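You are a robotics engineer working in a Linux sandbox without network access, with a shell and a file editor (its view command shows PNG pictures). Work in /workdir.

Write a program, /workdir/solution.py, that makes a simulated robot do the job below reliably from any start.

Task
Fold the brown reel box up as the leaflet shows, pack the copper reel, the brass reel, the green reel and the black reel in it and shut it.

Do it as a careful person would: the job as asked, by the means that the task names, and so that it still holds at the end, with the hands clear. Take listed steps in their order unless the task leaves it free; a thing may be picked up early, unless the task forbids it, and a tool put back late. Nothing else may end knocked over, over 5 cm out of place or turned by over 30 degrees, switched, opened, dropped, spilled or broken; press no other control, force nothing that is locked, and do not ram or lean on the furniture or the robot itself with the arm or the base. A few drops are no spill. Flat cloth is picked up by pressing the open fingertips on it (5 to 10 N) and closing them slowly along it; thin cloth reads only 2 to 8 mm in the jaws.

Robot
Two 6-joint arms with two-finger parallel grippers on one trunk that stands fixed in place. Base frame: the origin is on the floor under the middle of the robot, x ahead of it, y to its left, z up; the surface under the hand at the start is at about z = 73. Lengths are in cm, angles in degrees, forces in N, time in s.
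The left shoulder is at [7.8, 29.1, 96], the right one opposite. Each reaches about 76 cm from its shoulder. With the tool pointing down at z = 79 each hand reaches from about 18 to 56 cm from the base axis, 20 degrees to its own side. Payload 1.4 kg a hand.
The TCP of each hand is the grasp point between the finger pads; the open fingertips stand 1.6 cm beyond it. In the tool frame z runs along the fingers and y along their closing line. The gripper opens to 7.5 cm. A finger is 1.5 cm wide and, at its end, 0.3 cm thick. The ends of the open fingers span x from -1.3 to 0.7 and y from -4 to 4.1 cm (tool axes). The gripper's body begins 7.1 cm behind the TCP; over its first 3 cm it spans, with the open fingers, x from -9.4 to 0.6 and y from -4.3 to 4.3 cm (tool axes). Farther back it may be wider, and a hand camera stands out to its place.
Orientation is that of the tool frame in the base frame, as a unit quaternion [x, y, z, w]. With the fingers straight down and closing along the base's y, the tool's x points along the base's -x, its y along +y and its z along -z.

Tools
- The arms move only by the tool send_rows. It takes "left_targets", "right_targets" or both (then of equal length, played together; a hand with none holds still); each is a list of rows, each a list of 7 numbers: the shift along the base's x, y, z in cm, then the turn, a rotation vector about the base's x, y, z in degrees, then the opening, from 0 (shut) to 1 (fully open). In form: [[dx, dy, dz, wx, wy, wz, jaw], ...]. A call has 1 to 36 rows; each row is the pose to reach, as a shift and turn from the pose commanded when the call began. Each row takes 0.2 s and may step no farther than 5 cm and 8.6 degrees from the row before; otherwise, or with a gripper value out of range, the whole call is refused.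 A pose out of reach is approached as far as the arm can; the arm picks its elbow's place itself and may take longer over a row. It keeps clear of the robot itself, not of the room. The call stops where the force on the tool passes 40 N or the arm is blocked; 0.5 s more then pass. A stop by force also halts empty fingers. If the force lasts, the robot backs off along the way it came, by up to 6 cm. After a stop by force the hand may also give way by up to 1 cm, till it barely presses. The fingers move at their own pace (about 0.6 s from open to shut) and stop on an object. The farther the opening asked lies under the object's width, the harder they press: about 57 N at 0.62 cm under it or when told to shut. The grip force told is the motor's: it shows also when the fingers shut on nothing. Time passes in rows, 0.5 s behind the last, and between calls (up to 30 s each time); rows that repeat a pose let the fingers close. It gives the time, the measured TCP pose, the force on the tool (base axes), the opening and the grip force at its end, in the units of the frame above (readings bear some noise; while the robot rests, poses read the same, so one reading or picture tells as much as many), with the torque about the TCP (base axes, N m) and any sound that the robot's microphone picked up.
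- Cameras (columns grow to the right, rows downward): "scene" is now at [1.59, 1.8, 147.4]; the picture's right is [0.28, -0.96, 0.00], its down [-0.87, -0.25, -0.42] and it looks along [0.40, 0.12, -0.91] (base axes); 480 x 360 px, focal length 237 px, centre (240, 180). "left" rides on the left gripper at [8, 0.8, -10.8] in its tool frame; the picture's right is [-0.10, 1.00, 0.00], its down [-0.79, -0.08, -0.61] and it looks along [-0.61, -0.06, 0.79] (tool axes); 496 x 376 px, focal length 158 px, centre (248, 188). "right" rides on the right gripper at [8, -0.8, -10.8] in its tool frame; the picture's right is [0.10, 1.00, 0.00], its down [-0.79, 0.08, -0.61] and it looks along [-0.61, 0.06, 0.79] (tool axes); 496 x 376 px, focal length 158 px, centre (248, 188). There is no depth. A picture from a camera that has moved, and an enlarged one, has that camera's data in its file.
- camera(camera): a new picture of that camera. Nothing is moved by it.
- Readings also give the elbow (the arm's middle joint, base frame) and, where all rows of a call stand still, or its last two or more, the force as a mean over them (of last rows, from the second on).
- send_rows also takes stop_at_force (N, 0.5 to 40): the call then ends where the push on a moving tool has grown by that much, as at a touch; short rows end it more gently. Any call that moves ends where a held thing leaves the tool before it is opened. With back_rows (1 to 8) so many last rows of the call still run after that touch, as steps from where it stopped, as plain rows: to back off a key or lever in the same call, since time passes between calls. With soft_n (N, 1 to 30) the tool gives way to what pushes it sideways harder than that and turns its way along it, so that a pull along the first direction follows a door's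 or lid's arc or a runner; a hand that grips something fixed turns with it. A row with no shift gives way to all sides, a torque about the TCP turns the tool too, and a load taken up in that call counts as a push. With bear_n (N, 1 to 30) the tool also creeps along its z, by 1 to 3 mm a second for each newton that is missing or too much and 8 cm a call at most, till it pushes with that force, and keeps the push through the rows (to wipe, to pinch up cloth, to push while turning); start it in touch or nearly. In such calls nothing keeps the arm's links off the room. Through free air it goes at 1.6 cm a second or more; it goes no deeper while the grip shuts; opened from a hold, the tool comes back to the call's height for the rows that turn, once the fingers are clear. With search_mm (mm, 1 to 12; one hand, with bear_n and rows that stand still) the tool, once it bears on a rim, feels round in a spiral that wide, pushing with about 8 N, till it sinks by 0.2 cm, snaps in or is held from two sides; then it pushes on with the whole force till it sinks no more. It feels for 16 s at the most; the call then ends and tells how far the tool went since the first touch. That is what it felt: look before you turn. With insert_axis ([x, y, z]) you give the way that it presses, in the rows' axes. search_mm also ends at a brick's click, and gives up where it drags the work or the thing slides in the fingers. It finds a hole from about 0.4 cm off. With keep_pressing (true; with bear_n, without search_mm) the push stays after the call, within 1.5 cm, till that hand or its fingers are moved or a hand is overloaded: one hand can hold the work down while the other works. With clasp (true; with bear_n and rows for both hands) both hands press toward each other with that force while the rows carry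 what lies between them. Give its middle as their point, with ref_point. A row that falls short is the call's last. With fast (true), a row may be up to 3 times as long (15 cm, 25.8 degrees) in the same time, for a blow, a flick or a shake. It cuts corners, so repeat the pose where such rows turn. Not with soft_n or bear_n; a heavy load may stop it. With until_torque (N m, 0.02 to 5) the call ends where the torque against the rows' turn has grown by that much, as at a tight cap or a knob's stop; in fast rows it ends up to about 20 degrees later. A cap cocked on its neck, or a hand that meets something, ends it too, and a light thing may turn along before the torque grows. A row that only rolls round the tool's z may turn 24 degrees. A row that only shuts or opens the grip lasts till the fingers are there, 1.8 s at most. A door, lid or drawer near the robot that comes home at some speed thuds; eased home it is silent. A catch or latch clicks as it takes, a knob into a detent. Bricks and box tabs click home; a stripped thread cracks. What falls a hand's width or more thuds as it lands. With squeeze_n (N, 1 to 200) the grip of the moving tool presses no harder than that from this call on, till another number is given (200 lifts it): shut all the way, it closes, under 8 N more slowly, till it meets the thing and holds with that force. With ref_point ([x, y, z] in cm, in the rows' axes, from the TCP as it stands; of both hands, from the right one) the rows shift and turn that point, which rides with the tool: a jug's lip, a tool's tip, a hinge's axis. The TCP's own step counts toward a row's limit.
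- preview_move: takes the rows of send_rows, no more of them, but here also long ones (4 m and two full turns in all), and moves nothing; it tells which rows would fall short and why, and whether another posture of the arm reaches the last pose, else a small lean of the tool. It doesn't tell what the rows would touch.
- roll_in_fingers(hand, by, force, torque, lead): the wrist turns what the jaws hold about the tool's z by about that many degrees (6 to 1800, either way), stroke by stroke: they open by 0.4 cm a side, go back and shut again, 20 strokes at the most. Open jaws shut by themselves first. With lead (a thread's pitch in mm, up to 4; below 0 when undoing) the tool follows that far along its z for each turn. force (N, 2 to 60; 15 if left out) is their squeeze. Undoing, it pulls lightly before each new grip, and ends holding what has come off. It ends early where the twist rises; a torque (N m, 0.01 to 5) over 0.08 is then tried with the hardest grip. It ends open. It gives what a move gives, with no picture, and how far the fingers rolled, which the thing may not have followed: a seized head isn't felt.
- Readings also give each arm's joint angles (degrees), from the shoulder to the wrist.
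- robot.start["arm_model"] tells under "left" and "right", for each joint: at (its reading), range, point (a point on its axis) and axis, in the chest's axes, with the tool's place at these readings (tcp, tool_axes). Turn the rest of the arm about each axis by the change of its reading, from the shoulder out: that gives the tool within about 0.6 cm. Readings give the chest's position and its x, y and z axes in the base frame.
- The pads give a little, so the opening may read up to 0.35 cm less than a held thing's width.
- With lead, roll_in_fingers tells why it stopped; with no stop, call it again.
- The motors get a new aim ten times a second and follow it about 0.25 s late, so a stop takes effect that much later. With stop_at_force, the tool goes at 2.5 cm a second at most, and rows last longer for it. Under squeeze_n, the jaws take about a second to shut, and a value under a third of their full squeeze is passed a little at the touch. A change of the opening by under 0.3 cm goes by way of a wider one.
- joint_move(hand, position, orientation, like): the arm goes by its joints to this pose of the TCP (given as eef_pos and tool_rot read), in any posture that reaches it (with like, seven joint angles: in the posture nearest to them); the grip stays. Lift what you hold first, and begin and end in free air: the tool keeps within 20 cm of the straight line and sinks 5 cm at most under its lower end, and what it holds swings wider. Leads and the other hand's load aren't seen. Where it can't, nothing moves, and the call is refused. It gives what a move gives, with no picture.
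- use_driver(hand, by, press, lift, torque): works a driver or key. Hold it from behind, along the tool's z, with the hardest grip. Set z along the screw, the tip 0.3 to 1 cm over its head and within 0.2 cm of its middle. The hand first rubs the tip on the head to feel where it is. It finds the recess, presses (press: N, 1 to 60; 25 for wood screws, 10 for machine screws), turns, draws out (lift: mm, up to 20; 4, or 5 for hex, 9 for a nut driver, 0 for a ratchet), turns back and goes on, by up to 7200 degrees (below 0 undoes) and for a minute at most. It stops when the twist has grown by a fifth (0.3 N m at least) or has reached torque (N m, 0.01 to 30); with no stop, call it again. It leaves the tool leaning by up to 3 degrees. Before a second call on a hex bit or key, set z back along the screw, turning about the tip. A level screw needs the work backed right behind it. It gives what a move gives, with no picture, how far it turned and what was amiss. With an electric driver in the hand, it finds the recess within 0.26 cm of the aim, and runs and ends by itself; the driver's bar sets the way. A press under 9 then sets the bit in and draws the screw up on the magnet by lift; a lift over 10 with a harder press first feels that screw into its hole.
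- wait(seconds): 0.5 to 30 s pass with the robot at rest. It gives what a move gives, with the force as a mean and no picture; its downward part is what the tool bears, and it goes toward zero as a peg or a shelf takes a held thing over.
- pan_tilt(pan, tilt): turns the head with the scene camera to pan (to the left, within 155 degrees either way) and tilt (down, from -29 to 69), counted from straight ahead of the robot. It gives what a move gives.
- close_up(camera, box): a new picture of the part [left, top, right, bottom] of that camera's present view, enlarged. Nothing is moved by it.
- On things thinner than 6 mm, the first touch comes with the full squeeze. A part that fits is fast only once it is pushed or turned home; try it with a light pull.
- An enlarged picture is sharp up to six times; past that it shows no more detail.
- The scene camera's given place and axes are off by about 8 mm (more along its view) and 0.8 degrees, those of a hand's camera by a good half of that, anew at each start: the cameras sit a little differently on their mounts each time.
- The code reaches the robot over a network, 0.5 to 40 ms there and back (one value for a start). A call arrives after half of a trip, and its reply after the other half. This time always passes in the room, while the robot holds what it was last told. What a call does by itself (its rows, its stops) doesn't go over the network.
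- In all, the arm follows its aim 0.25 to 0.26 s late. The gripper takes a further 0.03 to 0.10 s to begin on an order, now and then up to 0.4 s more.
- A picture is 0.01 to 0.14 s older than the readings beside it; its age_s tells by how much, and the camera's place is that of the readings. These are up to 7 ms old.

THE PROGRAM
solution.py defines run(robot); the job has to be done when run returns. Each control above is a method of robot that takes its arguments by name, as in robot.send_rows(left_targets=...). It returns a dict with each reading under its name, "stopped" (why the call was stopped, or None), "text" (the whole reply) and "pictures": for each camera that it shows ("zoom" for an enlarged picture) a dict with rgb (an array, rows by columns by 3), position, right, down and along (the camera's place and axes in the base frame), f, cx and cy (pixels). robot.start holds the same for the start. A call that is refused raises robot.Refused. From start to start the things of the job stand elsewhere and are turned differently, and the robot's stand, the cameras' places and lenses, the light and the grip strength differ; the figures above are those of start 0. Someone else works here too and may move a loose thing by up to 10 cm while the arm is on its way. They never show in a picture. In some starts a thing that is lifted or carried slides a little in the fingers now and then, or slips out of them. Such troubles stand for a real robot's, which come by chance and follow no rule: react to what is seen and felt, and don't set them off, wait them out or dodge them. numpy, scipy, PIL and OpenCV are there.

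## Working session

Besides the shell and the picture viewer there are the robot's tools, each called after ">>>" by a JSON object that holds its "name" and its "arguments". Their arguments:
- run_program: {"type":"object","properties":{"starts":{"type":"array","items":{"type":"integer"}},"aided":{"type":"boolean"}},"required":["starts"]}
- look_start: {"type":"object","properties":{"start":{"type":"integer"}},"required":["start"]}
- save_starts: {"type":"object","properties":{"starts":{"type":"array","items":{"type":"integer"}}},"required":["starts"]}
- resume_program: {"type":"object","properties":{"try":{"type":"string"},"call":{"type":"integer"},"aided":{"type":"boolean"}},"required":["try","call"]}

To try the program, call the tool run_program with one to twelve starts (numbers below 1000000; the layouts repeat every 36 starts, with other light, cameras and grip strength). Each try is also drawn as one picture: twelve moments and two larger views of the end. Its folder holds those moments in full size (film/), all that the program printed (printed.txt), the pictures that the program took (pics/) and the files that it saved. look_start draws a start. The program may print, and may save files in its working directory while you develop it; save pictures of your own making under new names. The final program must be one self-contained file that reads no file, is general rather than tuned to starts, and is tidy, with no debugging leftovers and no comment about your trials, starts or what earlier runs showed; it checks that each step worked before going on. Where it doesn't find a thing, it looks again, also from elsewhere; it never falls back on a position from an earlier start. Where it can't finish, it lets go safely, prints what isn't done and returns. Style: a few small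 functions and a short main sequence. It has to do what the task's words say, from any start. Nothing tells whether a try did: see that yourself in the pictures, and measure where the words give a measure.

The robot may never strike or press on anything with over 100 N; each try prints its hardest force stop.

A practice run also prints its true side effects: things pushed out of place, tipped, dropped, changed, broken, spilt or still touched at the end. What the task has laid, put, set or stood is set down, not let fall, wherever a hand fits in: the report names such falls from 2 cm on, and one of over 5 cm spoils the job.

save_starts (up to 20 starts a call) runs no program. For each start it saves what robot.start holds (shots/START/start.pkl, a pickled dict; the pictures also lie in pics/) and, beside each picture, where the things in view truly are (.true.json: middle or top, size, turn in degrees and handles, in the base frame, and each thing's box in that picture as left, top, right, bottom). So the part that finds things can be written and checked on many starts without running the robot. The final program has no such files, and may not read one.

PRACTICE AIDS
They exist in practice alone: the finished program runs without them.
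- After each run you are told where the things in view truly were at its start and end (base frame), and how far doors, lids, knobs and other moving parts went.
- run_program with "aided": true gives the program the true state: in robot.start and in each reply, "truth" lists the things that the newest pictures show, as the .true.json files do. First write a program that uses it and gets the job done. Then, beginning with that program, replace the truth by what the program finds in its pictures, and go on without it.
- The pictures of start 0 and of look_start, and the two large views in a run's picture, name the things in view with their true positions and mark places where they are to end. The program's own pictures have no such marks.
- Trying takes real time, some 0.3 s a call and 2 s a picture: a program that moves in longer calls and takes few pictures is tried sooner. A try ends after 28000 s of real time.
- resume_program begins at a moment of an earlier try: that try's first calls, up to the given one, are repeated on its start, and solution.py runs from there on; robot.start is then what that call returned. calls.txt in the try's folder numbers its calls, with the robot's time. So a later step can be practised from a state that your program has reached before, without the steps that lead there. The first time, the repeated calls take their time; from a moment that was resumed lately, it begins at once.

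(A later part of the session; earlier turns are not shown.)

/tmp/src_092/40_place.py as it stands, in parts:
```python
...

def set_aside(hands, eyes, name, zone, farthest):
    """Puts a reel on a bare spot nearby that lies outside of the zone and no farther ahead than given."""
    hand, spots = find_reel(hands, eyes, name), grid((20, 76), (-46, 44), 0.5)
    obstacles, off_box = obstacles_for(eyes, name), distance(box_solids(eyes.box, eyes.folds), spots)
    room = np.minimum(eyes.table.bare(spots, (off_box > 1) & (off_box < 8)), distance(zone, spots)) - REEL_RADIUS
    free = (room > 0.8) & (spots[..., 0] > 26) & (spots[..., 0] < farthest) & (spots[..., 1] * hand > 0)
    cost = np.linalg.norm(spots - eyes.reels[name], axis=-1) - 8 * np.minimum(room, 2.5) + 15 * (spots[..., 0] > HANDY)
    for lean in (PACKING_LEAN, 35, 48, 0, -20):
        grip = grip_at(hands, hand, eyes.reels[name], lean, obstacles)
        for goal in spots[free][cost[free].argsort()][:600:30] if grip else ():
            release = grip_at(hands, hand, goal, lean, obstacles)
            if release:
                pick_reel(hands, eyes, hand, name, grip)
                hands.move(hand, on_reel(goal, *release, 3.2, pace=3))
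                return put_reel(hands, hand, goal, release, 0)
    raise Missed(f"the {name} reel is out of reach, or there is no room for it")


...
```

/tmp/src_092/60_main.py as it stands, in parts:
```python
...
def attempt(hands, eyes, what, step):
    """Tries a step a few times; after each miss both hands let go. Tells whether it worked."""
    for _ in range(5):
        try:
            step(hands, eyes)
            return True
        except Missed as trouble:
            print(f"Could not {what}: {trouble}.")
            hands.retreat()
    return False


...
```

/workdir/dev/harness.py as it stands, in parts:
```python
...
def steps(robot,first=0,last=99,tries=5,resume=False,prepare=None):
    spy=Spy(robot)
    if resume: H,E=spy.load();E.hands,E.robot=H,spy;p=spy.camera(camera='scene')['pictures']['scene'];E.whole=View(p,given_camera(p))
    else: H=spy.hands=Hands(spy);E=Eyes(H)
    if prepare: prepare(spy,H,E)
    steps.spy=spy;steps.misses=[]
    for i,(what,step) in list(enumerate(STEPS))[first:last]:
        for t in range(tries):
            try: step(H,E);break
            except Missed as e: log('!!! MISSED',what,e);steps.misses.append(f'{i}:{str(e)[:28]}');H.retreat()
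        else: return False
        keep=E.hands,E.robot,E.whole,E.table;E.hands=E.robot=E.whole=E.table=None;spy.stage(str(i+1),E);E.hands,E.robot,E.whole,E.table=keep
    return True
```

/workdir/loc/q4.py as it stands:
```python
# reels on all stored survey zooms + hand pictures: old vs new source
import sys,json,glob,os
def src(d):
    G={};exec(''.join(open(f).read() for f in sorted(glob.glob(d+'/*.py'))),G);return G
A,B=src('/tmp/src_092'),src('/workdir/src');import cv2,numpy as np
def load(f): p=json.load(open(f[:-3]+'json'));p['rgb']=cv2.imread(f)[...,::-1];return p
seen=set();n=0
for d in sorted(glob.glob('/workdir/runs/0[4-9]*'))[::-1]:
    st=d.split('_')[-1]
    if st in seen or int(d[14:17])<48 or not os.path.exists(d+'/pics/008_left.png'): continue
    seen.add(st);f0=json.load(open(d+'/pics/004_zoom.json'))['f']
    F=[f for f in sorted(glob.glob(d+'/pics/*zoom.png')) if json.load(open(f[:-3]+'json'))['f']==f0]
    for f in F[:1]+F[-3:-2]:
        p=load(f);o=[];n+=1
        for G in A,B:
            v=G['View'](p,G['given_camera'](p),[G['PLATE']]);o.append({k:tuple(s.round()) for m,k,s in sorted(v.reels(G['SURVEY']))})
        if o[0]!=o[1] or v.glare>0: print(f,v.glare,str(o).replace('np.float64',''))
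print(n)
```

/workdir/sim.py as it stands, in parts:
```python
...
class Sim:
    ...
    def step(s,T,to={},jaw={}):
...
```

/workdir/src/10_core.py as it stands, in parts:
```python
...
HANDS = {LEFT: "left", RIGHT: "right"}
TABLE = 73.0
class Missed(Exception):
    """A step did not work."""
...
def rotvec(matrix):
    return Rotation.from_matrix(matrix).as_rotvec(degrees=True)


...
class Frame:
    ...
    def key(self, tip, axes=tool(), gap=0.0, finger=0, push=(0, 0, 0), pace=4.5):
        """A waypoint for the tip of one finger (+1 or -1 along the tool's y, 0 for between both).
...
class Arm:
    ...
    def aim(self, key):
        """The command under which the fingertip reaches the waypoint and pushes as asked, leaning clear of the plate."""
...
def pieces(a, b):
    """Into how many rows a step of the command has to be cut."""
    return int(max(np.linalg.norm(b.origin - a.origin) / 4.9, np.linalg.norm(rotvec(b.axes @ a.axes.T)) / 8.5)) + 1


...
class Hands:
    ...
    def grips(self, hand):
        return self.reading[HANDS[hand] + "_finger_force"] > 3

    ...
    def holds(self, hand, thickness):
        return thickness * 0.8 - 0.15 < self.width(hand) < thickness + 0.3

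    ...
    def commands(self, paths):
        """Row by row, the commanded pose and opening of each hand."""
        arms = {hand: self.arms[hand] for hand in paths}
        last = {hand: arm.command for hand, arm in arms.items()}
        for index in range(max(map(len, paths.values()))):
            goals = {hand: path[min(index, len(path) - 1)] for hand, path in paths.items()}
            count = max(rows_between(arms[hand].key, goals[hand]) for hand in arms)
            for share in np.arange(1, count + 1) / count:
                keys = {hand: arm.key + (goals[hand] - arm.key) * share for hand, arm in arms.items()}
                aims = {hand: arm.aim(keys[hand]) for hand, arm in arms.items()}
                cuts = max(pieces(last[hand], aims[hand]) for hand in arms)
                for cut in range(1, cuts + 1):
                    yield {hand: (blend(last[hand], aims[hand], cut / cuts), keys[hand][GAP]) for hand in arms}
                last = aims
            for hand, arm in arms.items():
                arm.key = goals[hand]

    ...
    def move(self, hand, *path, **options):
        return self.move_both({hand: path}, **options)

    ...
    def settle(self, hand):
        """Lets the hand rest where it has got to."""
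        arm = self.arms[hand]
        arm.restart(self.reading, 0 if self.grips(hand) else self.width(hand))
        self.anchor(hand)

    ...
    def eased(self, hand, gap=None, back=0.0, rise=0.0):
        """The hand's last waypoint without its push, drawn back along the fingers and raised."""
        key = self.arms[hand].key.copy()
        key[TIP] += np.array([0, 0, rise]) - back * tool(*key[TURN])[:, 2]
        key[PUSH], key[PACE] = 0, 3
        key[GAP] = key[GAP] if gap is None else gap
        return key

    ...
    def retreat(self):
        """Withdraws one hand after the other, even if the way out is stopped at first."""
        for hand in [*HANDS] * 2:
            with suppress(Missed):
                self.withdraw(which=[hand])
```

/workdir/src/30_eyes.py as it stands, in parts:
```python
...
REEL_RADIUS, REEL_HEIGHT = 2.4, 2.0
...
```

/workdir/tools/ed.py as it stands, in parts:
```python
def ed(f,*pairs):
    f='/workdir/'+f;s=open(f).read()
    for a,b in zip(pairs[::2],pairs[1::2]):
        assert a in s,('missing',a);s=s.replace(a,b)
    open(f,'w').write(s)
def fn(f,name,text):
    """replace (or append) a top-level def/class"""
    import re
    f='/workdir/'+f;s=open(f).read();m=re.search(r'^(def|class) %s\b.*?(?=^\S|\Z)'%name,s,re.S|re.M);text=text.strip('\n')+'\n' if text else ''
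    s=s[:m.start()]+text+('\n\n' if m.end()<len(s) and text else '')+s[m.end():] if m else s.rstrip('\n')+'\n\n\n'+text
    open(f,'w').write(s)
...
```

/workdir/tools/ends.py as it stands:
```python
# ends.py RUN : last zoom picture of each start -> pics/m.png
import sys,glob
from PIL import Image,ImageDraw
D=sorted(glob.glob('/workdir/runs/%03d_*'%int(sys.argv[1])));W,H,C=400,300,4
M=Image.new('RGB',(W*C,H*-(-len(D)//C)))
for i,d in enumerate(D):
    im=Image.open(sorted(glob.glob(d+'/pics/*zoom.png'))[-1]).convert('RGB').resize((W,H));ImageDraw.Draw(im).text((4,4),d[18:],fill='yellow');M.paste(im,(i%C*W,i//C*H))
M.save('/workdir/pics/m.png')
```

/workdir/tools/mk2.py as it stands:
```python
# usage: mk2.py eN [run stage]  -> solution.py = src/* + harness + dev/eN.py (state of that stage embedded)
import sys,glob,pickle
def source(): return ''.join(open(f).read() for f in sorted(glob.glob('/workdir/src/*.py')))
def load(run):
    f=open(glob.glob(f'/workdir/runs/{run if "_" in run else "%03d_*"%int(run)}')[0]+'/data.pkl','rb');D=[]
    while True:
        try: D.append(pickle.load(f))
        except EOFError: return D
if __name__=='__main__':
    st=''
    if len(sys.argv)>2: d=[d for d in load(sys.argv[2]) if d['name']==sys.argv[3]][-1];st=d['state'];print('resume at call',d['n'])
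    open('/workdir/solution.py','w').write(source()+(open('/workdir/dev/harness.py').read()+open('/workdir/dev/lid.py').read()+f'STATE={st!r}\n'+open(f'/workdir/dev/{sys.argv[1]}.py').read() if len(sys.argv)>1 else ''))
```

>>> {"name": "resume_program", "arguments": {"try": "092_start425", "call": 178, "aided": true}}

```text
start 425: the program ran to its end; ended at 385 s after 31 calls; force stops 0; side effects: none; picture: runs/103_start425/film.png
truly, at the start (base frame, cm): brown reel box middle [30.9, -12.7, 73.1], turned -82.0 degrees; copper reel middle [21.6, -33.0, 74.0], turned -81.0 degrees; brown reel box inside top [31.1, -12.7, 73.3], turned -82.0 degrees; brass reel middle [51.9, 12.5, 74.0], turned 102.0 degrees; green reel middle [42.2, -32.8, 74.0], turned 31.0 degrees; black reel middle [43.2, 14.0, 74.0], turned -96.0 degrees; brown reel box left side middle [29.3, -1.1, 73.1], turned to 0.0 degrees (shut 90.0, open 0.0); brown reel box right side middle [32.5, -24.4, 73.1], turned to 0.0 degrees (shut 90.0, open 0.0); brown reel box right front ear middle [23.3, -25.6, 73.1], turned to -0.0 degrees (shut 90.0, open 0.0); brown reel box left front ear middle [20.2, -2.4, 73.1], turned to -0.0 degrees (shut 90.0, open 0.0); brown reel box left back ear middle [38.4, 0.1, 73.1], turned to 0.0 degrees (shut 90.0, open 0.0); brown reel box right back ear middle [41.6, -23.1, 73.1], turned to 0.0 degrees (shut 90.0, open 0.0); brown reel box front wall middle [21.8, -14.0, 73.1], turned to -0.0 degrees (shut 90.0, open 0.0); slide block middle [43.0, -43.5, 73.8], turned 0.0 degrees; brown reel box back wall middle [40.1, -11.5, 73.1], turned to -0.0 degrees (shut 90.0, open 0.0); brown reel box wall top middle [18.9, -14.4, 73.1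], turned to -0.0 degrees (shut 90.0, open 0.0)
truly, at the end (base frame, cm): brown reel box middle [35.7, -4.0, 73.1], turned -90.0 degrees; copper reel middle [21.6, -33.0, 74.0], turned -81.0 degrees; brown reel box inside top [35.8, -4.0, 73.3], turned -90.0 degrees; brass reel middle [49.9, 19.8, 74.0], turned 102.0 degrees; green reel middle [42.2, -32.8, 74.0], turned 31.0 degrees; black reel middle [36.8, 16.9, 74.0], turned -96.0 degrees; brown reel box right side middle [35.7, -13.2, 75.7], turned to 89.0 degrees (shut 90.0, open 0.0); slide block middle [43.0, -43.5, 73.8], turned 0.0 degrees; brown reel box right back ear middle [42.1, -10.4, 75.7], turned to 88.8 degrees (shut 90.0, open 0.0); brown reel box right lid wing middle [49.7, -12.5, 82.3], turned to 96.6 degrees (shut 90.0, open 0.0); brown reel box wall top middle [29.3, -4.1, 78.3], turned to 82.6 degrees (shut 90.0, open 0.0); brown reel box left side middle [35.6, 5.2, 75.7], turned to 89.0 degrees (shut 90.0, open 0.0); brown reel box inner wall middle [29.7, -4.1, 75.8], turned to 96.6 degrees (shut 90.0, open 0.0); brown reel box front wall middle [29.0, -4.1, 75.7], turned to 89.5 degrees (shut 90.0, open 0.0); brown reel box left lid wing middle [49.6, 4.7, 82.3], turned to 90.3 degrees (shut 90.0, open 0.0); brown reel box left back ear middle [42.0, 2.3, 75.7], turned to 89.0 degrees (shut 90.0, open 0.0)
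truly, parts that move: brown reel box left side turns from 90 (shut) to 0 (open) degrees: 0 at the start, 0 to 89 on the way, 89 at the end; brown reel box right side turns from 90 (shut) to 0 (open) degrees: 0 at the start, 0 to 89 on the way, 89 at the end; brown reel box right front ear turns from 90 (shut) to 0 (open) degrees: -0 at the start, -0 to -0 on the way, -0 at the end; brown reel box left front ear turns from 90 (shut) to 0 (open) degrees: -0 at the start, -0 to -0 on the way, -0 at the end; brown reel box left back ear turns from 90 (shut) to 0 (open) degrees: 0 at the start, 0 to 90.1 on the way, 89 at the end; brown reel box right back ear turns from 90 (shut) to 0 (open) degrees: 0 at the start, 0 to 90.1 on the way, 88.8 at the end; brown reel box front wall turns from 90 (shut) to 0 (open) degrees: -0 at the start, -0 to 90.3 on the way, 89.5 at the end; brown reel box back wall turns from 90 (shut) to 0 (open) degrees: -0 at the start, -0.1 to 41.5 on the way, 40.7 at the end
True []
```

```bash
cd /workdir && cut -c1-170 runs/103_start425/log.txt | grep -v withdraw
```

```text
   see hold_front [0.99] err -0.0,0.1,0.1 BW=2/2 FL=58/nan
#184 hold_front t=344 LW=90 |l F2 w0.84/60 
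#185 hold_front t=345 box(31.4,-4.5,0.1;0/1) |l F3 w0.84/60 
   see hold_front [0.99] err -0.0,0.1,0.4 BW=3/2 FL=58/nan
#187 lid_off_table t=346 box(31.0,-4.3,3.0;1/1) |l F3 w0.84/60 
#188 grip_panel t=349 IW=97 LID=8 FL=51 RW=42 |r e0.2,0.1,0.8 F2 w0.26/60 
#189 lid_off_table t=350 box(31.3,-5.0,0.6;2/1) LID=-4 |l e-0.1,-0.6,0.2 F2 w0.84/60 
#190 fold_wing t=353 box(31.3,-4.5,0.5;0/2) LID=-11 RW=119 |r e0.1,0.2,0.7 F8 w0.22/60 
#191 fold_wing t=355 box(31.1,-4.1,0.1;2/0) BW=-0 LID=0 RW=170 |r e-0.5,-0.6,0.1 F12 w2.96 
#192 fold_wing(w) t=358 
#193 fold_wing t=362 BW=4 |r F2 w7.47 
   see fold_wing [0.99 0.8  0.79] err -0.0,0.2,0.4 BW=4/4 FL=61/51 RW=98/170
== 10 (call 194) RS=89 LS=89 RB=89 LB=89 FW=90 WT=84 IW=96 BW=4 LW=90 LID=0 FL=51 RW=170
#195 hold_front t=363 |l F4 w0.84/60 
   see hold_front [0.99] err -0.0,0.2,0.4 BW=4/4 FL=60/51
#197 lid_off_table t=364 box(31.0,-4.0,3.2;2/0) |l e-0.3,0.4,0.0 F3 w0.84/60 
#198 raise_back t=367 RW=97 |r F4 w0.00 
#199 lid_off_table t=368 box(30.9,-3.6,0.1;2/0) BW=15 |l e-0.4,0.7,-0.1 F5 w0.84/60 
#200 raise_back t=371 LID=15 |r e-0.7,0.0,-0.2 F2 w0.00 
#201 raise_back(w) t=373 
#202 raise_back t=375 box(30.7,-3.8,0.1;0/0) LID=3 |r F3 w0.00 
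   see raise_back [1. 1.] err 0.0,0.1,0.5 BW=43/15 FL=56/51
#204 stand_lid t=377 BW=42 |r F2 w7.44 
#205 hold_front t=378 box(35.6,-4.0,0.1;0/0) |l e-0.5,0.6,-0.2 F2 w0.84/60 
   see hold_front [0.73] err -0.0,0.1,0.2 BW=42/41 FL=27/51
== 11 (call 209) RS=89 LS=89 RB=89 LB=89 FW=90 WT=83 IW=97 BW=41 LW=90 LID=2 FL=51 RW=97
```

```bash
cd /workdir && python3 loc/q4.py | cut -c1-300; python3 tools/mk2.py all
```

```text
/workdir/runs/092_start405/pics/004_zoom.png 1.0 [{'brass': ((20.0), (-51.0)), 'black': ((68.0), (23.0)), 'green': ((51.0), (-18.0))}, {'copper': ((31.0), (-27.0)), 'brass': ((33.0), (27.0)), 'green': ((51.0), (-18.0)), 'black': ((68.0), (23.0))}]
/workdir/runs/092_start405/pics/004_zoom.png 1.0 [{'brass': ((20.0), (-51.0)), 'black': ((68.0), (23.0)), 'green': ((51.0), (-18.0))}, {'copper': ((31.0), (-27.0)), 'brass': ((33.0), (27.0)), 'green': ((51.0), (-18.0)), 'black': ((68.0), (23.0))}]
165
```

>>> {"name": "run_program", "arguments": {"starts": [405,425,414,400,30,1057]}}

```text
start 405: the program ran to its end; ended at 498 s after 266 calls; force stops 0; side effects: none; picture: runs/104_start405/film.png
truly, at the start (base frame, cm): brown reel box middle [43.2, 2.5, 73.1], turned -65.0 degrees; copper reel middle [32.5, -26.4, 74.0], turned -74.0 degrees; brown reel box inside top [43.4, 2.5, 73.3], turned -65.0 degrees; brass reel middle [33.9, 27.1, 74.0], turned -16.0 degrees; green reel middle [52.4, -17.7, 74.0], turned 27.0 degrees; black reel middle [69.5, 23.3, 74.0], turned -130.0 degrees; brown reel box left side middle [38.3, 13.1, 73.1], turned to 0.0 degrees (shut 90.0, open 0.0); brown reel box left front ear middle [29.9, 9.2, 73.1], turned to -0.0 degrees (shut 90.0, open 0.0); brown reel box left back ear middle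 [46.7, 16.9, 73.1], turned to 0.0 degrees (shut 90.0, open 0.0); brown reel box inner wall middle [29.6, -3.8, 73.1], turned to -0.0 degrees (shut 90.0, open 0.0); brown reel box wall top middle [32.2, -2.6, 73.1], turned to -0.0 degrees (shut 90.0, open 0.0); brown reel box front wall middle [34.8, -1.4, 73.1], turned to -0.0 degrees (shut 90.0, open 0.0); brown reel box left lid wing middle [55.4, 19.7, 73.1], turned to 0.0 degrees (shut 90.0, open 0.0); brown reel box back wall middle [51.6, 6.3, 73.1], turned to -0.0 degrees (shut 90.0, open 0.0); brown reel box right front ear middle [39.7, -12.0, 73.1], turned to -0.0 degrees (shut 90.0, open 0.0); brown reel box lid middle [59.5, 10.0, 73.1], turned to -0.0 degrees (shut 90.0, open 0.0)
truly, at the end (base frame, cm): black reel middle [34.8, -3.3, 74.3], turned -33.0 degrees; clamp bar middle [36.5, -62.0, 73.6], turned 0.0 degrees; wire guide middle [43.5, -57.5, 74.8], turned -90.0 degrees; steel thumb nut middle [36.5, -70.5, 73.7], turned -90.0 degrees; axle pin middle [44.4, -69.5, 76.3], turned -90.0 degrees; pin rack middle [52.0, -69.5, 74.3], turned -90.0 degrees; grooved roller middle [43.0, -77.5, 73.7], turned -90.0 degrees; slide block middle [58.0, -33.5, 73.8], turned 0.0 degrees; grooved roller middle [51.6, -77.5, 73.7], turned -90.0 degrees; grooved roller middle [47.3, -84.1, 73.7], turned -90.0 degrees
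truly, parts that move: brown reel box left side turns from 90 (shut) to 0 (open) degrees: 0 at the start, 0 to 144.7 on the way, 89.2 at the end; brown reel box left front ear turns from 90 (shut) to 0 (open) degrees: -0 at the start, -23.4 to 140.7 on the way, 89.6 at the end; brown reel box left back ear turns from 90 (shut) to 0 (open) degrees: 0 at the start, -23.4 to 153.4 on the way, 89.4 at the end; brown reel box inner wall turns from 90 (shut) to 0 (open) degrees: -0 at the start, -0 to 110.6 on the way, 91.8 at the end; brown reel box wall top turns from 90 (shut) to 0 (open) degrees: -0 at the start, -0.1 to 94 on the way, 87.4 at the end; brown reel box front wall turns from 90 (shut) to 0 (open) degrees: -0 at the start, -0 to 90.3 on the way, 89.4 at the end; brown reel box left lid wing turns from 90 (shut) to 0 (open) degrees: 0 at the start, 0 to 168.4 on the way, 94.6 at the end; brown reel box back wall turns from 90 (shut) to 0 (open) degrees: -0 at the start, -4.2 to 90.5 on the way, 87.4 at the end
True []

start 425: the program ran to its end; ended at 524 s after 289 calls; force stops 0; side effects: none; picture: runs/104_start425/film.png
truly, at the start (base frame, cm): brown reel box middle [30.9, -12.7, 73.1], turned -82.0 degrees; copper reel middle [21.6, -33.0, 74.0], turned -81.0 degrees; brown reel box inside top [31.1, -12.7, 73.3], turned -82.0 degrees; brass reel middle [51.9, 12.5, 74.0], turned 102.0 degrees; green reel middle [42.2, -32.8, 74.0], turned 31.0 degrees; black reel middle [43.2, 14.0, 74.0], turned -96.0 degrees; brown reel box left side middle [29.3, -1.1, 73.1], turned to 0.0 degrees (shut 90.0, open 0.0); brown reel box right side middle [32.5, -24.4, 73.1], turned to 0.0 degrees (shut 90.0, open 0.0); brown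 reel box right front ear middle [23.3, -25.6, 73.1], turned to -0.0 degrees (shut 90.0, open 0.0); brown reel box left front ear middle [20.2, -2.4, 73.1], turned to -0.0 degrees (shut 90.0, open 0.0); brown reel box left back ear middle [38.4, 0.1, 73.1], turned to 0.0 degrees (shut 90.0, open 0.0); brown reel box right back ear middle [41.6, -23.1, 73.1], turned to 0.0 degrees (shut 90.0, open 0.0); brown reel box front wall middle [21.8, -14.0, 73.1], turned to -0.0 degrees (shut 90.0, open 0.0); slide block middle [43.0, -43.5, 73.8], turned 0.0 degrees; brown reel box back wall middle [40.1, -11.5, 73.1], turned to -0.0 degrees (shut 90.0, open 0.0); brown reel box wall top middle [18.9, -14.4, 73.1], turned to -0.0 degrees (shut 90.0, open 0.0)
truly, at the end (base frame, cm): brown reel box middle [35.8, -3.0, 73.1], turned 8.0 degrees; brass reel middle [30.6, -0.7, 74.3], turned -161.0 degrees; green reel middle [36.8, 0.2, 74.3], turned 128.0 degrees; black reel middle [34.6, -5.1, 74.3], turned 1.0 degrees; slide block middle [43.0, -43.5, 73.8], turned 0.0 degrees; wire guide middle [28.5, -67.5, 74.8], turned -90.0 degrees; wire guide middle [28.5, -73.0, 74.8], turned -90.0 degrees; clamp bar middle [21.5, -72.0, 73.6], turned 0.0 degrees; axle pin middle [29.4, -79.5, 76.3], turned -90.0 degrees; axle pin middle [33.2, -79.5, 76.3], turned -90.0 degrees; axle pin middle [37.0, -79.5, 76.3], turned -90.0 degrees; pin rack middle [37.0, -79.5, 74.3], turned -90.0 degrees; axle pin middle [40.8, -79.5, 76.3], turned -90.0 degrees; steel thumb nut middle [21.5, -80.5, 73.7], turned -90.0 degrees; axle pin middle [44.6, -79.5, 76.3], turned -90.0 degrees; grooved roller middle [28.0, -87.5, 73.7], turned -90.0 degrees
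truly, parts that move: brown reel box left side turns from 90 (shut) to 0 (open) degrees: 0 at the start, -0.1 to 144.8 on the way, 90.4 at the end; brown reel box right side turns from 90 (shut) to 0 (open) degrees: 0 at the start, 0 to 144.6 on the way, 89.2 at the end; brown reel box right front ear turns from 90 (shut) to 0 (open) degrees: -0 at the start, -23.1 to 137.7 on the way, 89.6 at the end; brown reel box left front ear turns from 90 (shut) to 0 (open) degrees: -0 at the start, -23.5 to 138.5 on the way, 89.6 at the end; brown reel box left back ear turns from 90 (shut) to 0 (open) degrees: 0 at the start, -23.4 to 152.6 on the way, 89.5 at the end; brown reel box right back ear turns from 90 (shut) to 0 (open) degrees: 0 at the start, -23 to 152.3 on the way, 89.4 at the end; brown reel box front wall turns from 90 (shut) to 0 (open) degrees: -0 at the start, -0 to 90.4 on the way, 89.5 at the end; brown reel box back wall turns from 90 (shut) to 0 (open) degrees: -0 at the start, -4 to 90.5 on the way, 87.4 at the end
True []

start 414: the program ran to its end; ended at 525 s after 281 calls; force stops 0; side effects: none; picture: runs/104_start414/film.png
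truly, at the start (base frame, cm): brown reel box middle [46.5, -13.1, 73.1], turned -95.0 degrees; copper reel middle [58.7, -30.1, 74.0], turned -158.0 degrees; brown reel box inside top [46.7, -13.2, 73.3], turned -95.0 degrees; brass reel middle [66.3, 11.6, 74.0], turned -110.0 degrees; green reel middle [31.8, -37.1, 74.0], turned 86.0 degrees; black reel middle [46.5, 11.7, 74.0], turned 93.0 degrees; brown reel box right front ear middle [36.2, -23.9, 73.1], turned to -0.0 degrees (shut 90.0, open 0.0); brown reel box wall top middle [34.5, -12.0, 73.1], turned to -0.0 degrees (shut 90.0, open 0.0); brown reel box inner wall middle [31.6, -11.7, 73.1], turned to -0.0 degrees (shut 90.0, open 0.0); brown reel box front wall middle [37.3, -12.3, 73.1], turned to -0.0 degrees (shut 90.0, open 0.0); brown reel box right side middle [45.4, -24.8, 73.1], turned to 0.0 degrees (shut 90.0, open 0.0); brown reel box right back ear middle [54.5, -25.7, 73.1], turned to 0.0 degrees (shut 90.0, open 0.0); brown reel box left front ear middle [38.4, -0.6, 73.1], turned to -0.0 degrees (shut 90.0, open 0.0); brown reel box back wall middle [55.7, -14.0, 73.1], turned to -0.0 degrees (shut 90.0, open 0.0); brown reel box left side middle [47.6, -1.5, 73.1], turned to 0.0 degrees (shut 90.0, open 0.0); brown reel box right lid wing middle [63.7, -25.4, 73.1], turned to 0.0 degrees (shut 90.0, open 0.0)
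truly, at the end (base frame, cm): brown reel box middle [35.6, -1.9, 73.1], turned 7.0 degrees; brown reel box inside top [35.5, -1.8, 73.3], turned 7.0 degrees; brass reel middle [31.1, 0.5, 74.3], turned 2.0 degrees; green reel middle [36.7, 1.0, 74.3], turned 166.0 degrees; black reel middle [34.4, -3.9, 74.3], turned -170.0 degrees; wire guide middle [43.5, -72.5, 74.8], turned -90.0 degrees; clamp bar middle [36.5, -77.0, 73.6], turned 0.0 degrees; slide block middle [58.0, -48.5, 73.8], turned 0.0 degrees; wire guide middle [43.5, -78.0, 74.8], turned -90.0 degrees; steel thumb nut middle [36.5, -85.5, 73.7], turned -90.0 degrees; axle pin middle [44.4, -84.5, 76.3], turned -90.0 degrees; axle pin middle [48.2, -84.5, 76.3], turned -90.0 degrees; axle pin middle [52.0, -84.5, 76.3], turned -90.0 degrees; brown reel box wall top middle [36.3, -8.2, 78.3], turned to 87.3 degrees (shut 90.0, open 0.0)
truly, parts that move: brown reel box right front ear turns from 90 (shut) to 0 (open) degrees: -0 at the start, -27.9 to 142.2 on the way, 89.6 at the end; brown reel box wall top turns from 90 (shut) to 0 (open) degrees: -0 at the start, -0 to 92.2 on the way, 87.3 at the end; brown reel box inner wall turns from 90 (shut) to 0 (open) degrees: -0 at the start, -0 to 110.9 on the way, 92 at the end; brown reel box front wall turns from 90 (shut) to 0 (open) degrees: -0 at the start, -0 to 90.4 on the way, 89.4 at the end; brown reel box right side turns from 90 (shut) to 0 (open) degrees: 0 at the start, 0 to 146.9 on the way, 89.1 at the end; brown reel box right back ear turns from 90 (shut) to 0 (open) degrees: 0 at the start, -27.9 to 151.4 on the way, 89.6 at the end; brown reel box left front ear turns from 90 (shut) to 0 (open) degrees: -0 at the start, -25.4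 to 142.4 on the way, 89.6 at the end; brown reel box back wall turns from 90 (shut) to 0 (open) degrees: -0 at the start, -4.9 to 90.5 on the way, 87.7 at the end
True ['12:stopped in row 5 (left hand)']

start 400: the program ran to its end; ended at 500 s after 262 calls; force stops 0; side effects: none; picture: runs/104_start400/film.png
truly, at the start (base frame, cm): brown reel box middle [40.8, 13.1, 73.1], turned -111.0 degrees; copper reel middle [54.3, -12.9, 74.0], turned -12.0 degrees; brown reel box inside top [40.9, 13.1, 73.3], turned -111.0 degrees; brass reel middle [26.5, 31.3, 74.0], turned -26.0 degrees; green reel middle [27.5, -22.7, 74.0], turned -21.0 degrees; black reel middle [49.8, 31.9, 74.0], turned -64.0 degrees; brown reel box right side middle [36.7, 2.2, 73.1], turned to -0.0 degrees (shut 90.0, open 0.0); brown reel box right front ear middle [28.0, 5.4, 73.1], turned to -0.0 degrees (shut 90.0, open 0.0); brown reel box right back ear middle [45.2, -1.1, 73.1], turned to 0.0 degrees (shut 90.0, open 0.0); brown reel box left front ear middle [36.3, 27.3, 73.1], turned to -0.0 degrees (shut 90.0, open 0.0); brown reel box inner wall middle [26.8, 18.4, 73.1], turned to 0.0 degrees (shut 90.0, open 0.0); brown reel box wall top middle [29.5, 17.4, 73.1], turned to 0.0 degrees (shut 90.0, open 0.0); brown reel box front wall middle [32.2, 16.4, 73.1], turned to -0.0 degrees (shut 90.0, open 0.0); brown reel box right lid wing middle [54.1, -3.2, 73.2], turned to 0.0 degrees (shut 90.0, open 0.0); brown reel box left side middle [44.9, 24.1, 73.1], turned to -0.0 degrees (shut 90.0, open 0.0); brown reel box back wall middle [49.4, 9.9, 73.2], turned to 0.0 degrees (shut 90.0, open 0.0)
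truly, at the end (base frame, cm): brown reel box middle [35.8, -2.1, 73.1], turned 8.0 degrees; black reel middle [34.8, -4.2, 74.3], turned 35.0 degrees; wire guide middle [33.5, -52.5, 74.8], turned -90.0 degrees; wire guide middle [33.5, -58.0, 74.8], turned -90.0 degrees; clamp bar middle [26.5, -57.0, 73.6], turned 0.0 degrees; axle pin middle [34.4, -64.5, 76.3], turned -90.0 degrees; axle pin middle [38.2, -64.5, 76.3], turned -90.0 degrees; steel thumb nut middle [26.5, -65.5, 73.7], turned -90.0 degrees; axle pin middle [42.0, -64.5, 76.3], turned -90.0 degrees; pin rack middle [42.0, -64.5, 74.3], turned -90.0 degrees; grooved roller middle [33.0, -72.5, 73.7], turned -90.0 degrees; grooved roller middle [41.6, -72.5, 73.7], turned -90.0 degrees; slide block middle [48.0, -28.5, 73.8], turned 0.0 degrees; grooved roller middle [37.3, -79.1, 73.7], turned -90.0 degrees; grooved roller middle [50.2, -72.5, 73.7], turned -90.0 degrees; grooved roller middle [45.9, -79.1, 73.7], turned -90.0 degrees
truly, parts that move: brown reel box right side turns from 90 (shut) to 0 (open) degrees: -0 at the start, -0.1 to 143.9 on the way, 89.1 at the end; brown reel box right front ear turns from 90 (shut) to 0 (open) degrees: -0 at the start, -21.1 to 141.2 on the way, 89.6 at the end; brown reel box right back ear turns from 90 (shut) to 0 (open) degrees: 0 at the start, -21 to 152.6 on the way, 89.5 at the end; brown reel box left front ear turns from 90 (shut) to 0 (open) degrees: -0 at the start, -24.4 to 140.7 on the way, 89.6 at the end; brown reel box inner wall turns from 90 (shut) to 0 (open) degrees: 0 at the start, 0 to 109.1 on the way, 94.6 at the end; brown reel box wall top turns from 90 (shut) to 0 (open) degrees: 0 at the start, -0.1 to 90.4 on the way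, 84.6 at the end; brown reel box front wall turns from 90 (shut) to 0 (open) degrees: -0 at the start, -0 to 90.3 on the way, 89.4 at the end; brown reel box right lid wing turns from 90 (shut) to 0 (open) degrees: 0 at the start, 0 to 167.9 on the way, 94.8 at the end
True []

start 30: the program ran to its end; ended at 514 s after 269 calls; force stops 0; side effects: none; picture: runs/104_start30/film.png
truly, at the start (base frame, cm): brown reel box middle [34.5, -3.0, 73.1], turned -59.0 degrees; copper reel middle [50.8, -21.8, 74.0], turned -117.0 degrees; brown reel box inside top [34.7, -3.0, 73.3], turned -59.0 degrees; brass reel middle [24.9, 23.0, 74.0], turned -25.0 degrees; green reel middle [29.2, -30.8, 74.0], turned 121.0 degrees; black reel middle [43.0, 21.2, 74.0], turned -160.0 degrees; brown reel box left back ear middle [36.4, 11.7, 73.1], turned to 0.0 degrees (shut 90.0, open 0.0); brown reel box left lid wing middle [44.8, 15.4, 73.1], turned to 0.0 degrees (shut 90.0, open 0.0); brown reel box left side middle [28.5, 7.0, 73.1], turned to 0.0 degrees (shut 90.0, open 0.0); brown reel box right front ear middle [32.6, -17.8, 73.1], turned to -0.0 degrees (shut 90.0, open 0.0); brown reel box front wall middle [26.6, -7.8, 73.1], turned to -0.0 degrees (shut 90.0, open 0.0); brown reel box wall top middle [24.1, -9.3, 73.1], turned to -0.0 degrees (shut 90.0, open 0.0); brown reel box back wall middle [42.4, 1.7, 73.1], turned to -0.0 degrees (shut 90.0, open 0.0); brown reel box inner wall middle [21.7, -10.7, 73.1], turned to -0.0 degrees (shut 90.0, open 0.0); brown reel box right side middle [40.5, -13.1, 73.1], turned to 0.0 degrees (shut 90.0, open 0.0); brown reel box lid middle [49.9, 6.1, 73.1], turned to -0.0 degrees (shut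 90.0, open 0.0)
truly, at the end (base frame, cm): brown reel box middle [35.9, -2.2, 73.1], turned 7.0 degrees; brass reel middle [31.0, 0.1, 74.3], turned 147.0 degrees; green reel middle [37.0, 0.4, 74.3], turned 175.0 degrees; black reel middle [34.5, -4.3, 74.3], turned -63.0 degrees; wire guide middle [28.5, -62.5, 74.8], turned -90.0 degrees; wire guide middle [28.5, -68.0, 74.8], turned -90.0 degrees; slide block middle [43.0, -38.5, 73.8], turned 0.0 degrees; clamp bar middle [21.5, -67.0, 73.6], turned 0.0 degrees; axle pin middle [29.4, -74.5, 76.3], turned -90.0 degrees; axle pin middle [33.2, -74.5, 76.3], turned -90.0 degrees; axle pin middle [37.0, -74.5, 76.3], turned -90.0 degrees; pin rack middle [37.0, -74.5, 74.3], turned -90.0 degrees; axle pin middle [40.8, -74.5, 76.3], turned -90.0 degrees; steel thumb nut middle [21.5, -75.5, 73.7], turned -90.0 degrees; axle pin middle [44.6, -74.5, 76.3], turned -90.0 degrees; grooved roller middle [28.0, -82.5, 73.7], turned -90.0 degrees
truly, parts that move: brown reel box left back ear turns from 90 (shut) to 0 (open) degrees: 0 at the start, -17.1 to 152.9 on the way, 89.5 at the end; brown reel box left lid wing turns from 90 (shut) to 0 (open) degrees: 0 at the start, 0 to 169.9 on the way, 95.7 at the end; brown reel box left side turns from 90 (shut) to 0 (open) degrees: 0 at the start, 0 to 142.4 on the way, 89.1 at the end; brown reel box right front ear turns from 90 (shut) to 0 (open) degrees: -0 at the start, -28 to 139.5 on the way, 89.6 at the end; brown reel box front wall turns from 90 (shut) to 0 (open) degrees: -0 at the start, -0 to 90.3 on the way, 89.4 at the end; brown reel box wall top turns from 90 (shut) to 0 (open) degrees: -0 at the start, -0 to 92.4 on the way, 86.7 at the end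; brown reel box back wall turns from 90 (shut) to 0 (open) degrees: -0 at the start, -4.2 to 90.5 on the way, 88.1 at the end; brown reel box inner wall turns from 90 (shut) to 0 (open) degrees: -0 at the start, -0 to 110.3 on the way, 92.4 at the end
True []

start 1057: the program ran to its end; ended at 455 s after 242 calls; force stops 0; side effects: none; picture: runs/104_start1057/film.png
truly, at the start (base frame, cm): brown reel box middle [34.9, -4.5, 73.1], turned -83.0 degrees; copper reel middle [31.3, -38.3, 74.0], turned -14.0 degrees; brown reel box inside top [35.1, -4.5, 73.3], turned -83.0 degrees; brass reel middle [32.4, 15.5, 74.0], turned -79.0 degrees; green reel middle [46.7, -29.7, 74.0], turned 2.0 degrees; black reel middle [43.8, 14.9, 74.0], turned 82.0 degrees; brown reel box left front ear middle [24.3, 6.0, 73.1], turned to -0.0 degrees (shut 90.0, open 0.0); brown reel box left side middle [33.4, 7.1, 73.1], turned to 0.0 degrees (shut 90.0, open 0.0); brown reel box front wall middle [25.8, -5.7, 73.1], turned to -0.0 degrees (shut 90.0, open 0.0); brown reel box wall top middle [22.9, -6.0, 73.1], turned to -0.0 degrees (shut 90.0, open 0.0); brown reel box inner wall middle [20.1, -6.4, 73.1], turned to -0.0 degrees (shut 90.0, open 0.0); brown reel box left back ear middle [42.5, 8.3, 73.1], turned to 0.0 degrees (shut 90.0, open 0.0); brown reel box back wall middle [44.1, -3.3, 73.1], turned to -0.0 degrees (shut 90.0, open 0.0); brown reel box right front ear middle [27.2, -17.3, 73.1], turned to -0.0 degrees (shut 90.0, open 0.0); brown reel box right side middle [36.4, -16.1, 73.1], turned to 0.0 degrees (shut 90.0, open 0.0); brown reel box left lid wing middle [51.7, 8.3, 73.1], turned to 0.0 degrees (shut 90.0, open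 0.0)
truly, at the end (base frame, cm): brown reel box middle [35.7, -2.5, 73.1], turned 7.0 degrees; black reel middle [34.5, -4.3, 74.3], turned 178.0 degrees; slide block middle [43.0, -43.5, 73.8], turned 0.0 degrees; wire guide middle [28.5, -67.5, 74.8], turned -90.0 degrees; wire guide middle [28.5, -73.0, 74.8], turned -90.0 degrees; clamp bar middle [21.5, -72.0, 73.6], turned 0.0 degrees; axle pin middle [29.4, -79.5, 76.3], turned -90.0 degrees; axle pin middle [33.2, -79.5, 76.3], turned -90.0 degrees; axle pin middle [37.0, -79.5, 76.3], turned -90.0 degrees; pin rack middle [37.0, -79.5, 74.3], turned -90.0 degrees; axle pin middle [40.8, -79.5, 76.3], turned -90.0 degrees; steel thumb nut middle [21.5, -80.5, 73.7], turned -90.0 degrees; axle pin middle [44.6, -79.5, 76.3], turned -90.0 degrees; grooved roller middle [28.0, -87.5, 73.7], turned -90.0 degrees; grooved roller middle [36.6, -87.5, 73.7], turned -90.0 degrees; leaflet middle [65.9, -70.0, 86.3], turned -90.0 degrees
truly, parts that move: brown reel box left front ear turns from 90 (shut) to 0 (open) degrees: -0 at the start, -16.5 to 142.5 on the way, 89.6 at the end; brown reel box left side turns from 90 (shut) to 0 (open) degrees: 0 at the start, 0 to 142.2 on the way, 89.7 at the end; brown reel box front wall turns from 90 (shut) to 0 (open) degrees: -0 at the start, -0 to 90.3 on the way, 89.4 at the end; brown reel box wall top turns from 90 (shut) to 0 (open) degrees: -0 at the start, -0 to 90.9 on the way, 85.7 at the end; brown reel box inner wall turns from 90 (shut) to 0 (open) degrees: -0 at the start, -0 to 109.2 on the way, 93.5 at the end; brown reel box left back ear turns from 90 (shut) to 0 (open) degrees: 0 at the start, -16.5 to 152.8 on the way, 89.4 at the end; brown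 reel box back wall turns from 90 (shut) to 0 (open) degrees: -0 at the start, -3.3 to 90.5 on the way, 87.6 at the end; brown reel box right front ear turns from 90 (shut) to 0 (open) degrees: -0 at the start, -20.9 to 138.6 on the way, 89.6 at the end
True []
```

```bash
cd /workdir && cp -r src /tmp/src_104; python3 tools/ends.py 104; grep -B7 -A14 MISSED runs/104_start414/log.txt | grep -v withdraw | cut -c1-220; grep -h "see fold_wing" runs/104*/log.txt | grep -o '[LR]W=[0-9]*' | tr '\n' ' '; grep -h -o 'see [a-z_]* \[[0-9. ]*\]' runs/104_start405/log.txt | cut -c5- | tr '\n' ' '
```

```text
   reels co(34.4,-9.2,) br(66.0,11.4,) gr(31.6,-36.8,) bl(41.8,16.0,)
#207 pick_reel t=394 |l e-0.8,0.1,-0.8 F4 w7.44 
   hand sees NOTHING
#209 pick_reel t=398 |l F1 w4.61/52 
#210 pick_reel t=399 |l e-0.7,0.0,-1.1 F4 w4.61/52 
#211 set_aside t=401 |l e0.7,-0.1,2.0 F3 w4.61/52 >>stopped in row 5 (left hand): the arm was blocked; the commanded pose is now the measured one 
!!! MISSED pack the brass reel stopped in row 5 (left hand): the arm was blocked; the commanded pose is now the measured one
   reels co(34.4,-9.4,) br(53.6,13.2,) gr(31.6,-36.8,) bl(41.8,16.0,)
   see pack_reel [0.98] at 35.8,-4.6,-0.2 BW=44/nan FL=59/nan
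#223 pick_reel t=418 |l F5 w7.40 
   hand sees brass 2.9 off 0.4
#225 pick_reel t=421 |l F3 w4.69/52 
#226 pick_reel t=422 |l e-0.5,0.2,-0.6 F3 w4.69/52 
#227 carry_in t=426 |l e-0.3,-0.0,-0.4 F5 w4.69/53 
#228 put_reel t=428 |l F3 w4.69/52 
LW=93 RW=97 LW=96 RW=95 LW=96 RW=90 LW=96 RW=90 LW=94 RW=99 LW=94 RW=97 measure [0.89] place_box [0.9] place_box [0.75] place_box [0.78] fold_side [0.76] fold_side [0.74 0.73 0.7 ] place_box [0.72] fold_side [0.89] fold_side [0.9] fold_side [0.83 0.83 0.66] place_box [0.85] fold_ears [0.9] fold_ears [0.85] place_box [0.82] fold_side [0.82 0.81 0.64] place_box [0.81] fold_ears [0.75] fold_ears [0.79] place_box [0.78] fold_front [0.91 0.58 0.58] fold_front [0.94 0.86 0.85] hold_front [0.75] lock_front [0.69 0.73] hold_front [0.88] raise_back [0.87 0.87] hold_front [0.74] fold_wing [0.83 0.82 0.66] hold_front [0.68 0.82] hold_front [0.74] fold_wing [0.82 0.75 0.75] hold_front [0.83] raise_back [0.87 0.86] hold_front [0.9] pack_reel [0.84] pack_reel [0.81] pack_reel [0.82] pack_reel [0.89] pack_reel [0.89] pack_reel [0.88] pack_reel [0.88] pack_reel [0.88] pack_reel [0.88] lid_angle [0.9  0.89 0.52 0.65] shut_lid [0.91] lid_angle [0.29 0.32 0.62 0.49 0.44 0.83 0.82 0.93] 
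```

View /workdir/pics/m.png

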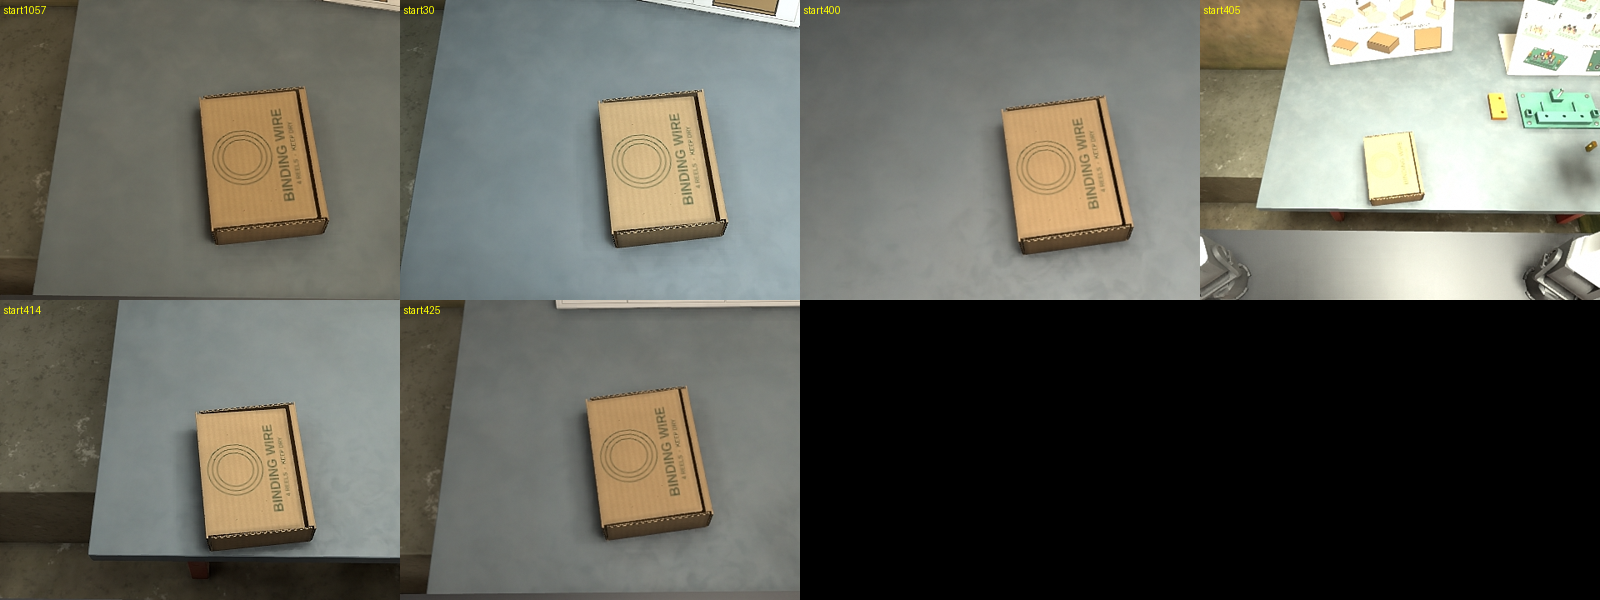

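```bash
cd /workdir && PYTHONPATH=tools python3 - <<'E'
from ed import *
ed('src/10_core.py',
'''                aims = {hand: arm.aim(keys[hand]) for hand, arm in arms.items()}
                cuts = max(pieces(last[hand], aims[hand]) for hand in arms)
''','''                elbows = {hand: arm.q[2] for hand, arm in arms.items()}
                aims = {hand: arm.aim(keys[hand]) for hand, arm in arms.items()}
                cuts = max(pieces(last[hand], aims[hand], arm.q[2] - elbows[hand]) for hand, arm in arms.items())
''')
fn('src/10_core.py','pieces','''def pieces(a, b, bend):
    """Into how many rows a step of the command has to be cut; a stretched arm bends its elbow far in a short step."""
    return int(max(np.linalg.norm(b.origin - a.origin) / 4.9, np.linalg.norm(rotvec(b.axes @ a.axes.T)) / 8.5, abs(bend) / 0.2)) + 1
''')
ed('src/40_place.py','''def set_aside(''','''def lower_reels(hands):
    """A hand that was stopped with a reel in it lowers the reel till it stands."""
    for hand, arm in hands.arms.items():
        if hands.grips(hand) and hands.holds(hand, 2 * REEL_RADIUS):
            with suppress(Missed):
                hands.move(hand, hands.eased(hand, rise=TABLE + 0.9 - arm.key[2]), stop_at_force=12)


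def set_aside(''')
ed('src/60_main.py','''            hands.retreat()''','''            lower_reels(hands)
            hands.retreat()''')
ed('dev/harness.py',';H.retreat()',';lower_reels(H);H.retreat()')
E
cat > dev/e5.py <<'E'
_put=put_reel;N=[0]
def put_reel(hands,hand,*a):
    N[0]+=1
    if N[0] in(1,2):
        for h in HANDS: hands.settle(h)
        raise Missed('test')
    _put(hands,hand,*a)
def run(robot): print(steps(robot,12,14,4,resume=True),steps.misses)
E
python3 tools/mk2.py e5 104_start414 12
```

```text
resume at call 201
```

>>> {"name": "resume_program", "arguments": {"try": "104_start414", "call": 201, "aided": true}}

```text
start 414: the program ran to its end; ended at 467 s after 54 calls; force stops 0; side effects: none; picture: runs/105_start414/film.png
truly, at the start (base frame, cm): brown reel box middle [46.5, -13.1, 73.1], turned -95.0 degrees; copper reel middle [58.7, -30.1, 74.0], turned -158.0 degrees; brown reel box inside top [46.7, -13.2, 73.3], turned -95.0 degrees; brass reel middle [66.3, 11.6, 74.0], turned -110.0 degrees; green reel middle [31.8, -37.1, 74.0], turned 86.0 degrees; black reel middle [46.5, 11.7, 74.0], turned 93.0 degrees; brown reel box right front ear middle [36.2, -23.9, 73.1], turned to -0.0 degrees (shut 90.0, open 0.0); brown reel box wall top middle [34.5, -12.0, 73.1], turned to -0.0 degrees (shut 90.0, open 0.0); brown reel box inner wall middle [31.6, -11.7, 73.1], turned to -0.0 degrees (shut 90.0, open 0.0); brown reel box front wall middle [37.3, -12.3, 73.1], turned to -0.0 degrees (shut 90.0, open 0.0); brown reel box right side middle [45.4, -24.8, 73.1], turned to 0.0 degrees (shut 90.0, open 0.0); brown reel box right back ear middle [54.5, -25.7, 73.1], turned to 0.0 degrees (shut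 90.0, open 0.0); brown reel box left front ear middle [38.4, -0.6, 73.1], turned to -0.0 degrees (shut 90.0, open 0.0); brown reel box back wall middle [55.7, -14.0, 73.1], turned to -0.0 degrees (shut 90.0, open 0.0); brown reel box left side middle [47.6, -1.5, 73.1], turned to 0.0 degrees (shut 90.0, open 0.0); brown reel box right lid wing middle [63.7, -25.4, 73.1], turned to 0.0 degrees (shut 90.0, open 0.0)
truly, at the end (base frame, cm): brown reel box middle [35.9, -4.4, 73.1], turned -90.0 degrees; copper reel middle [34.6, -8.9, 74.3], turned -154.0 degrees; brown reel box inside top [36.0, -4.4, 73.3], turned -90.0 degrees; brass reel middle [38.3, 0.2, 74.3], turned -94.0 degrees; green reel middle [38.5, -6.0, 74.3], turned 65.0 degrees; black reel middle [41.9, 16.2, 74.0], turned 93.0 degrees; wire guide middle [43.5, -72.5, 74.8], turned -90.0 degrees; clamp bar middle [36.5, -77.0, 73.6], turned 0.0 degrees; slide block middle [58.0, -48.5, 73.8], turned 0.0 degrees; wire guide middle [43.5, -78.0, 74.8], turned -90.0 degrees; brown reel box right side middle [35.9, -13.6, 75.7], turned to 89.1 degrees (shut 90.0, open 0.0); steel thumb nut middle [36.5, -85.5, 73.7], turned -90.0 degrees; axle pin middle [44.4, -84.5, 76.3], turned -90.0 degrees; axle pin middle [48.2, -84.5, 76.3], turned -90.0 degrees; brown reel box right lid wing middle [49.4, -12.9, 82.5], turned to 97.4 degrees (shut 90.0, open 0.0); brown reel box right back ear middle [42.3, -10.8, 75.7], turned to 88.1 degrees (shut 90.0, open 0.0)
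truly, parts that move: brown reel box right front ear turns from 90 (shut) to 0 (open) degrees: -0 at the start, -27.9 to 142.2 on the way, 89.6 at the end; brown reel box wall top turns from 90 (shut) to 0 (open) degrees: -0 at the start, -0 to 92.2 on the way, 88.4 at the end; brown reel box inner wall turns from 90 (shut) to 0 (open) degrees: -0 at the start, -0 to 110.9 on the way, 90.8 at the end; brown reel box front wall turns from 90 (shut) to 0 (open) degrees: -0 at the start, -0 to 90.4 on the way, 89.4 at the end; brown reel box right side turns from 90 (shut) to 0 (open) degrees: 0 at the start, 0 to 146.9 on the way, 89.1 at the end; brown reel box right back ear turns from 90 (shut) to 0 (open) degrees: 0 at the start, -27.9 to 151.4 on the way, 88.1 at the end; brown reel box left front ear turns from 90 (shut) to 0 (open) degrees: -0 at the start, -25.4 to 142.4 on the way, 89.6 at the end; brown reel box back wall turns from 90 (shut) to 0 (open) degrees: -0 at the start, -4.9 to 42.1 on the way, 41.2 at the end
True ['12:test', '12:test']
```

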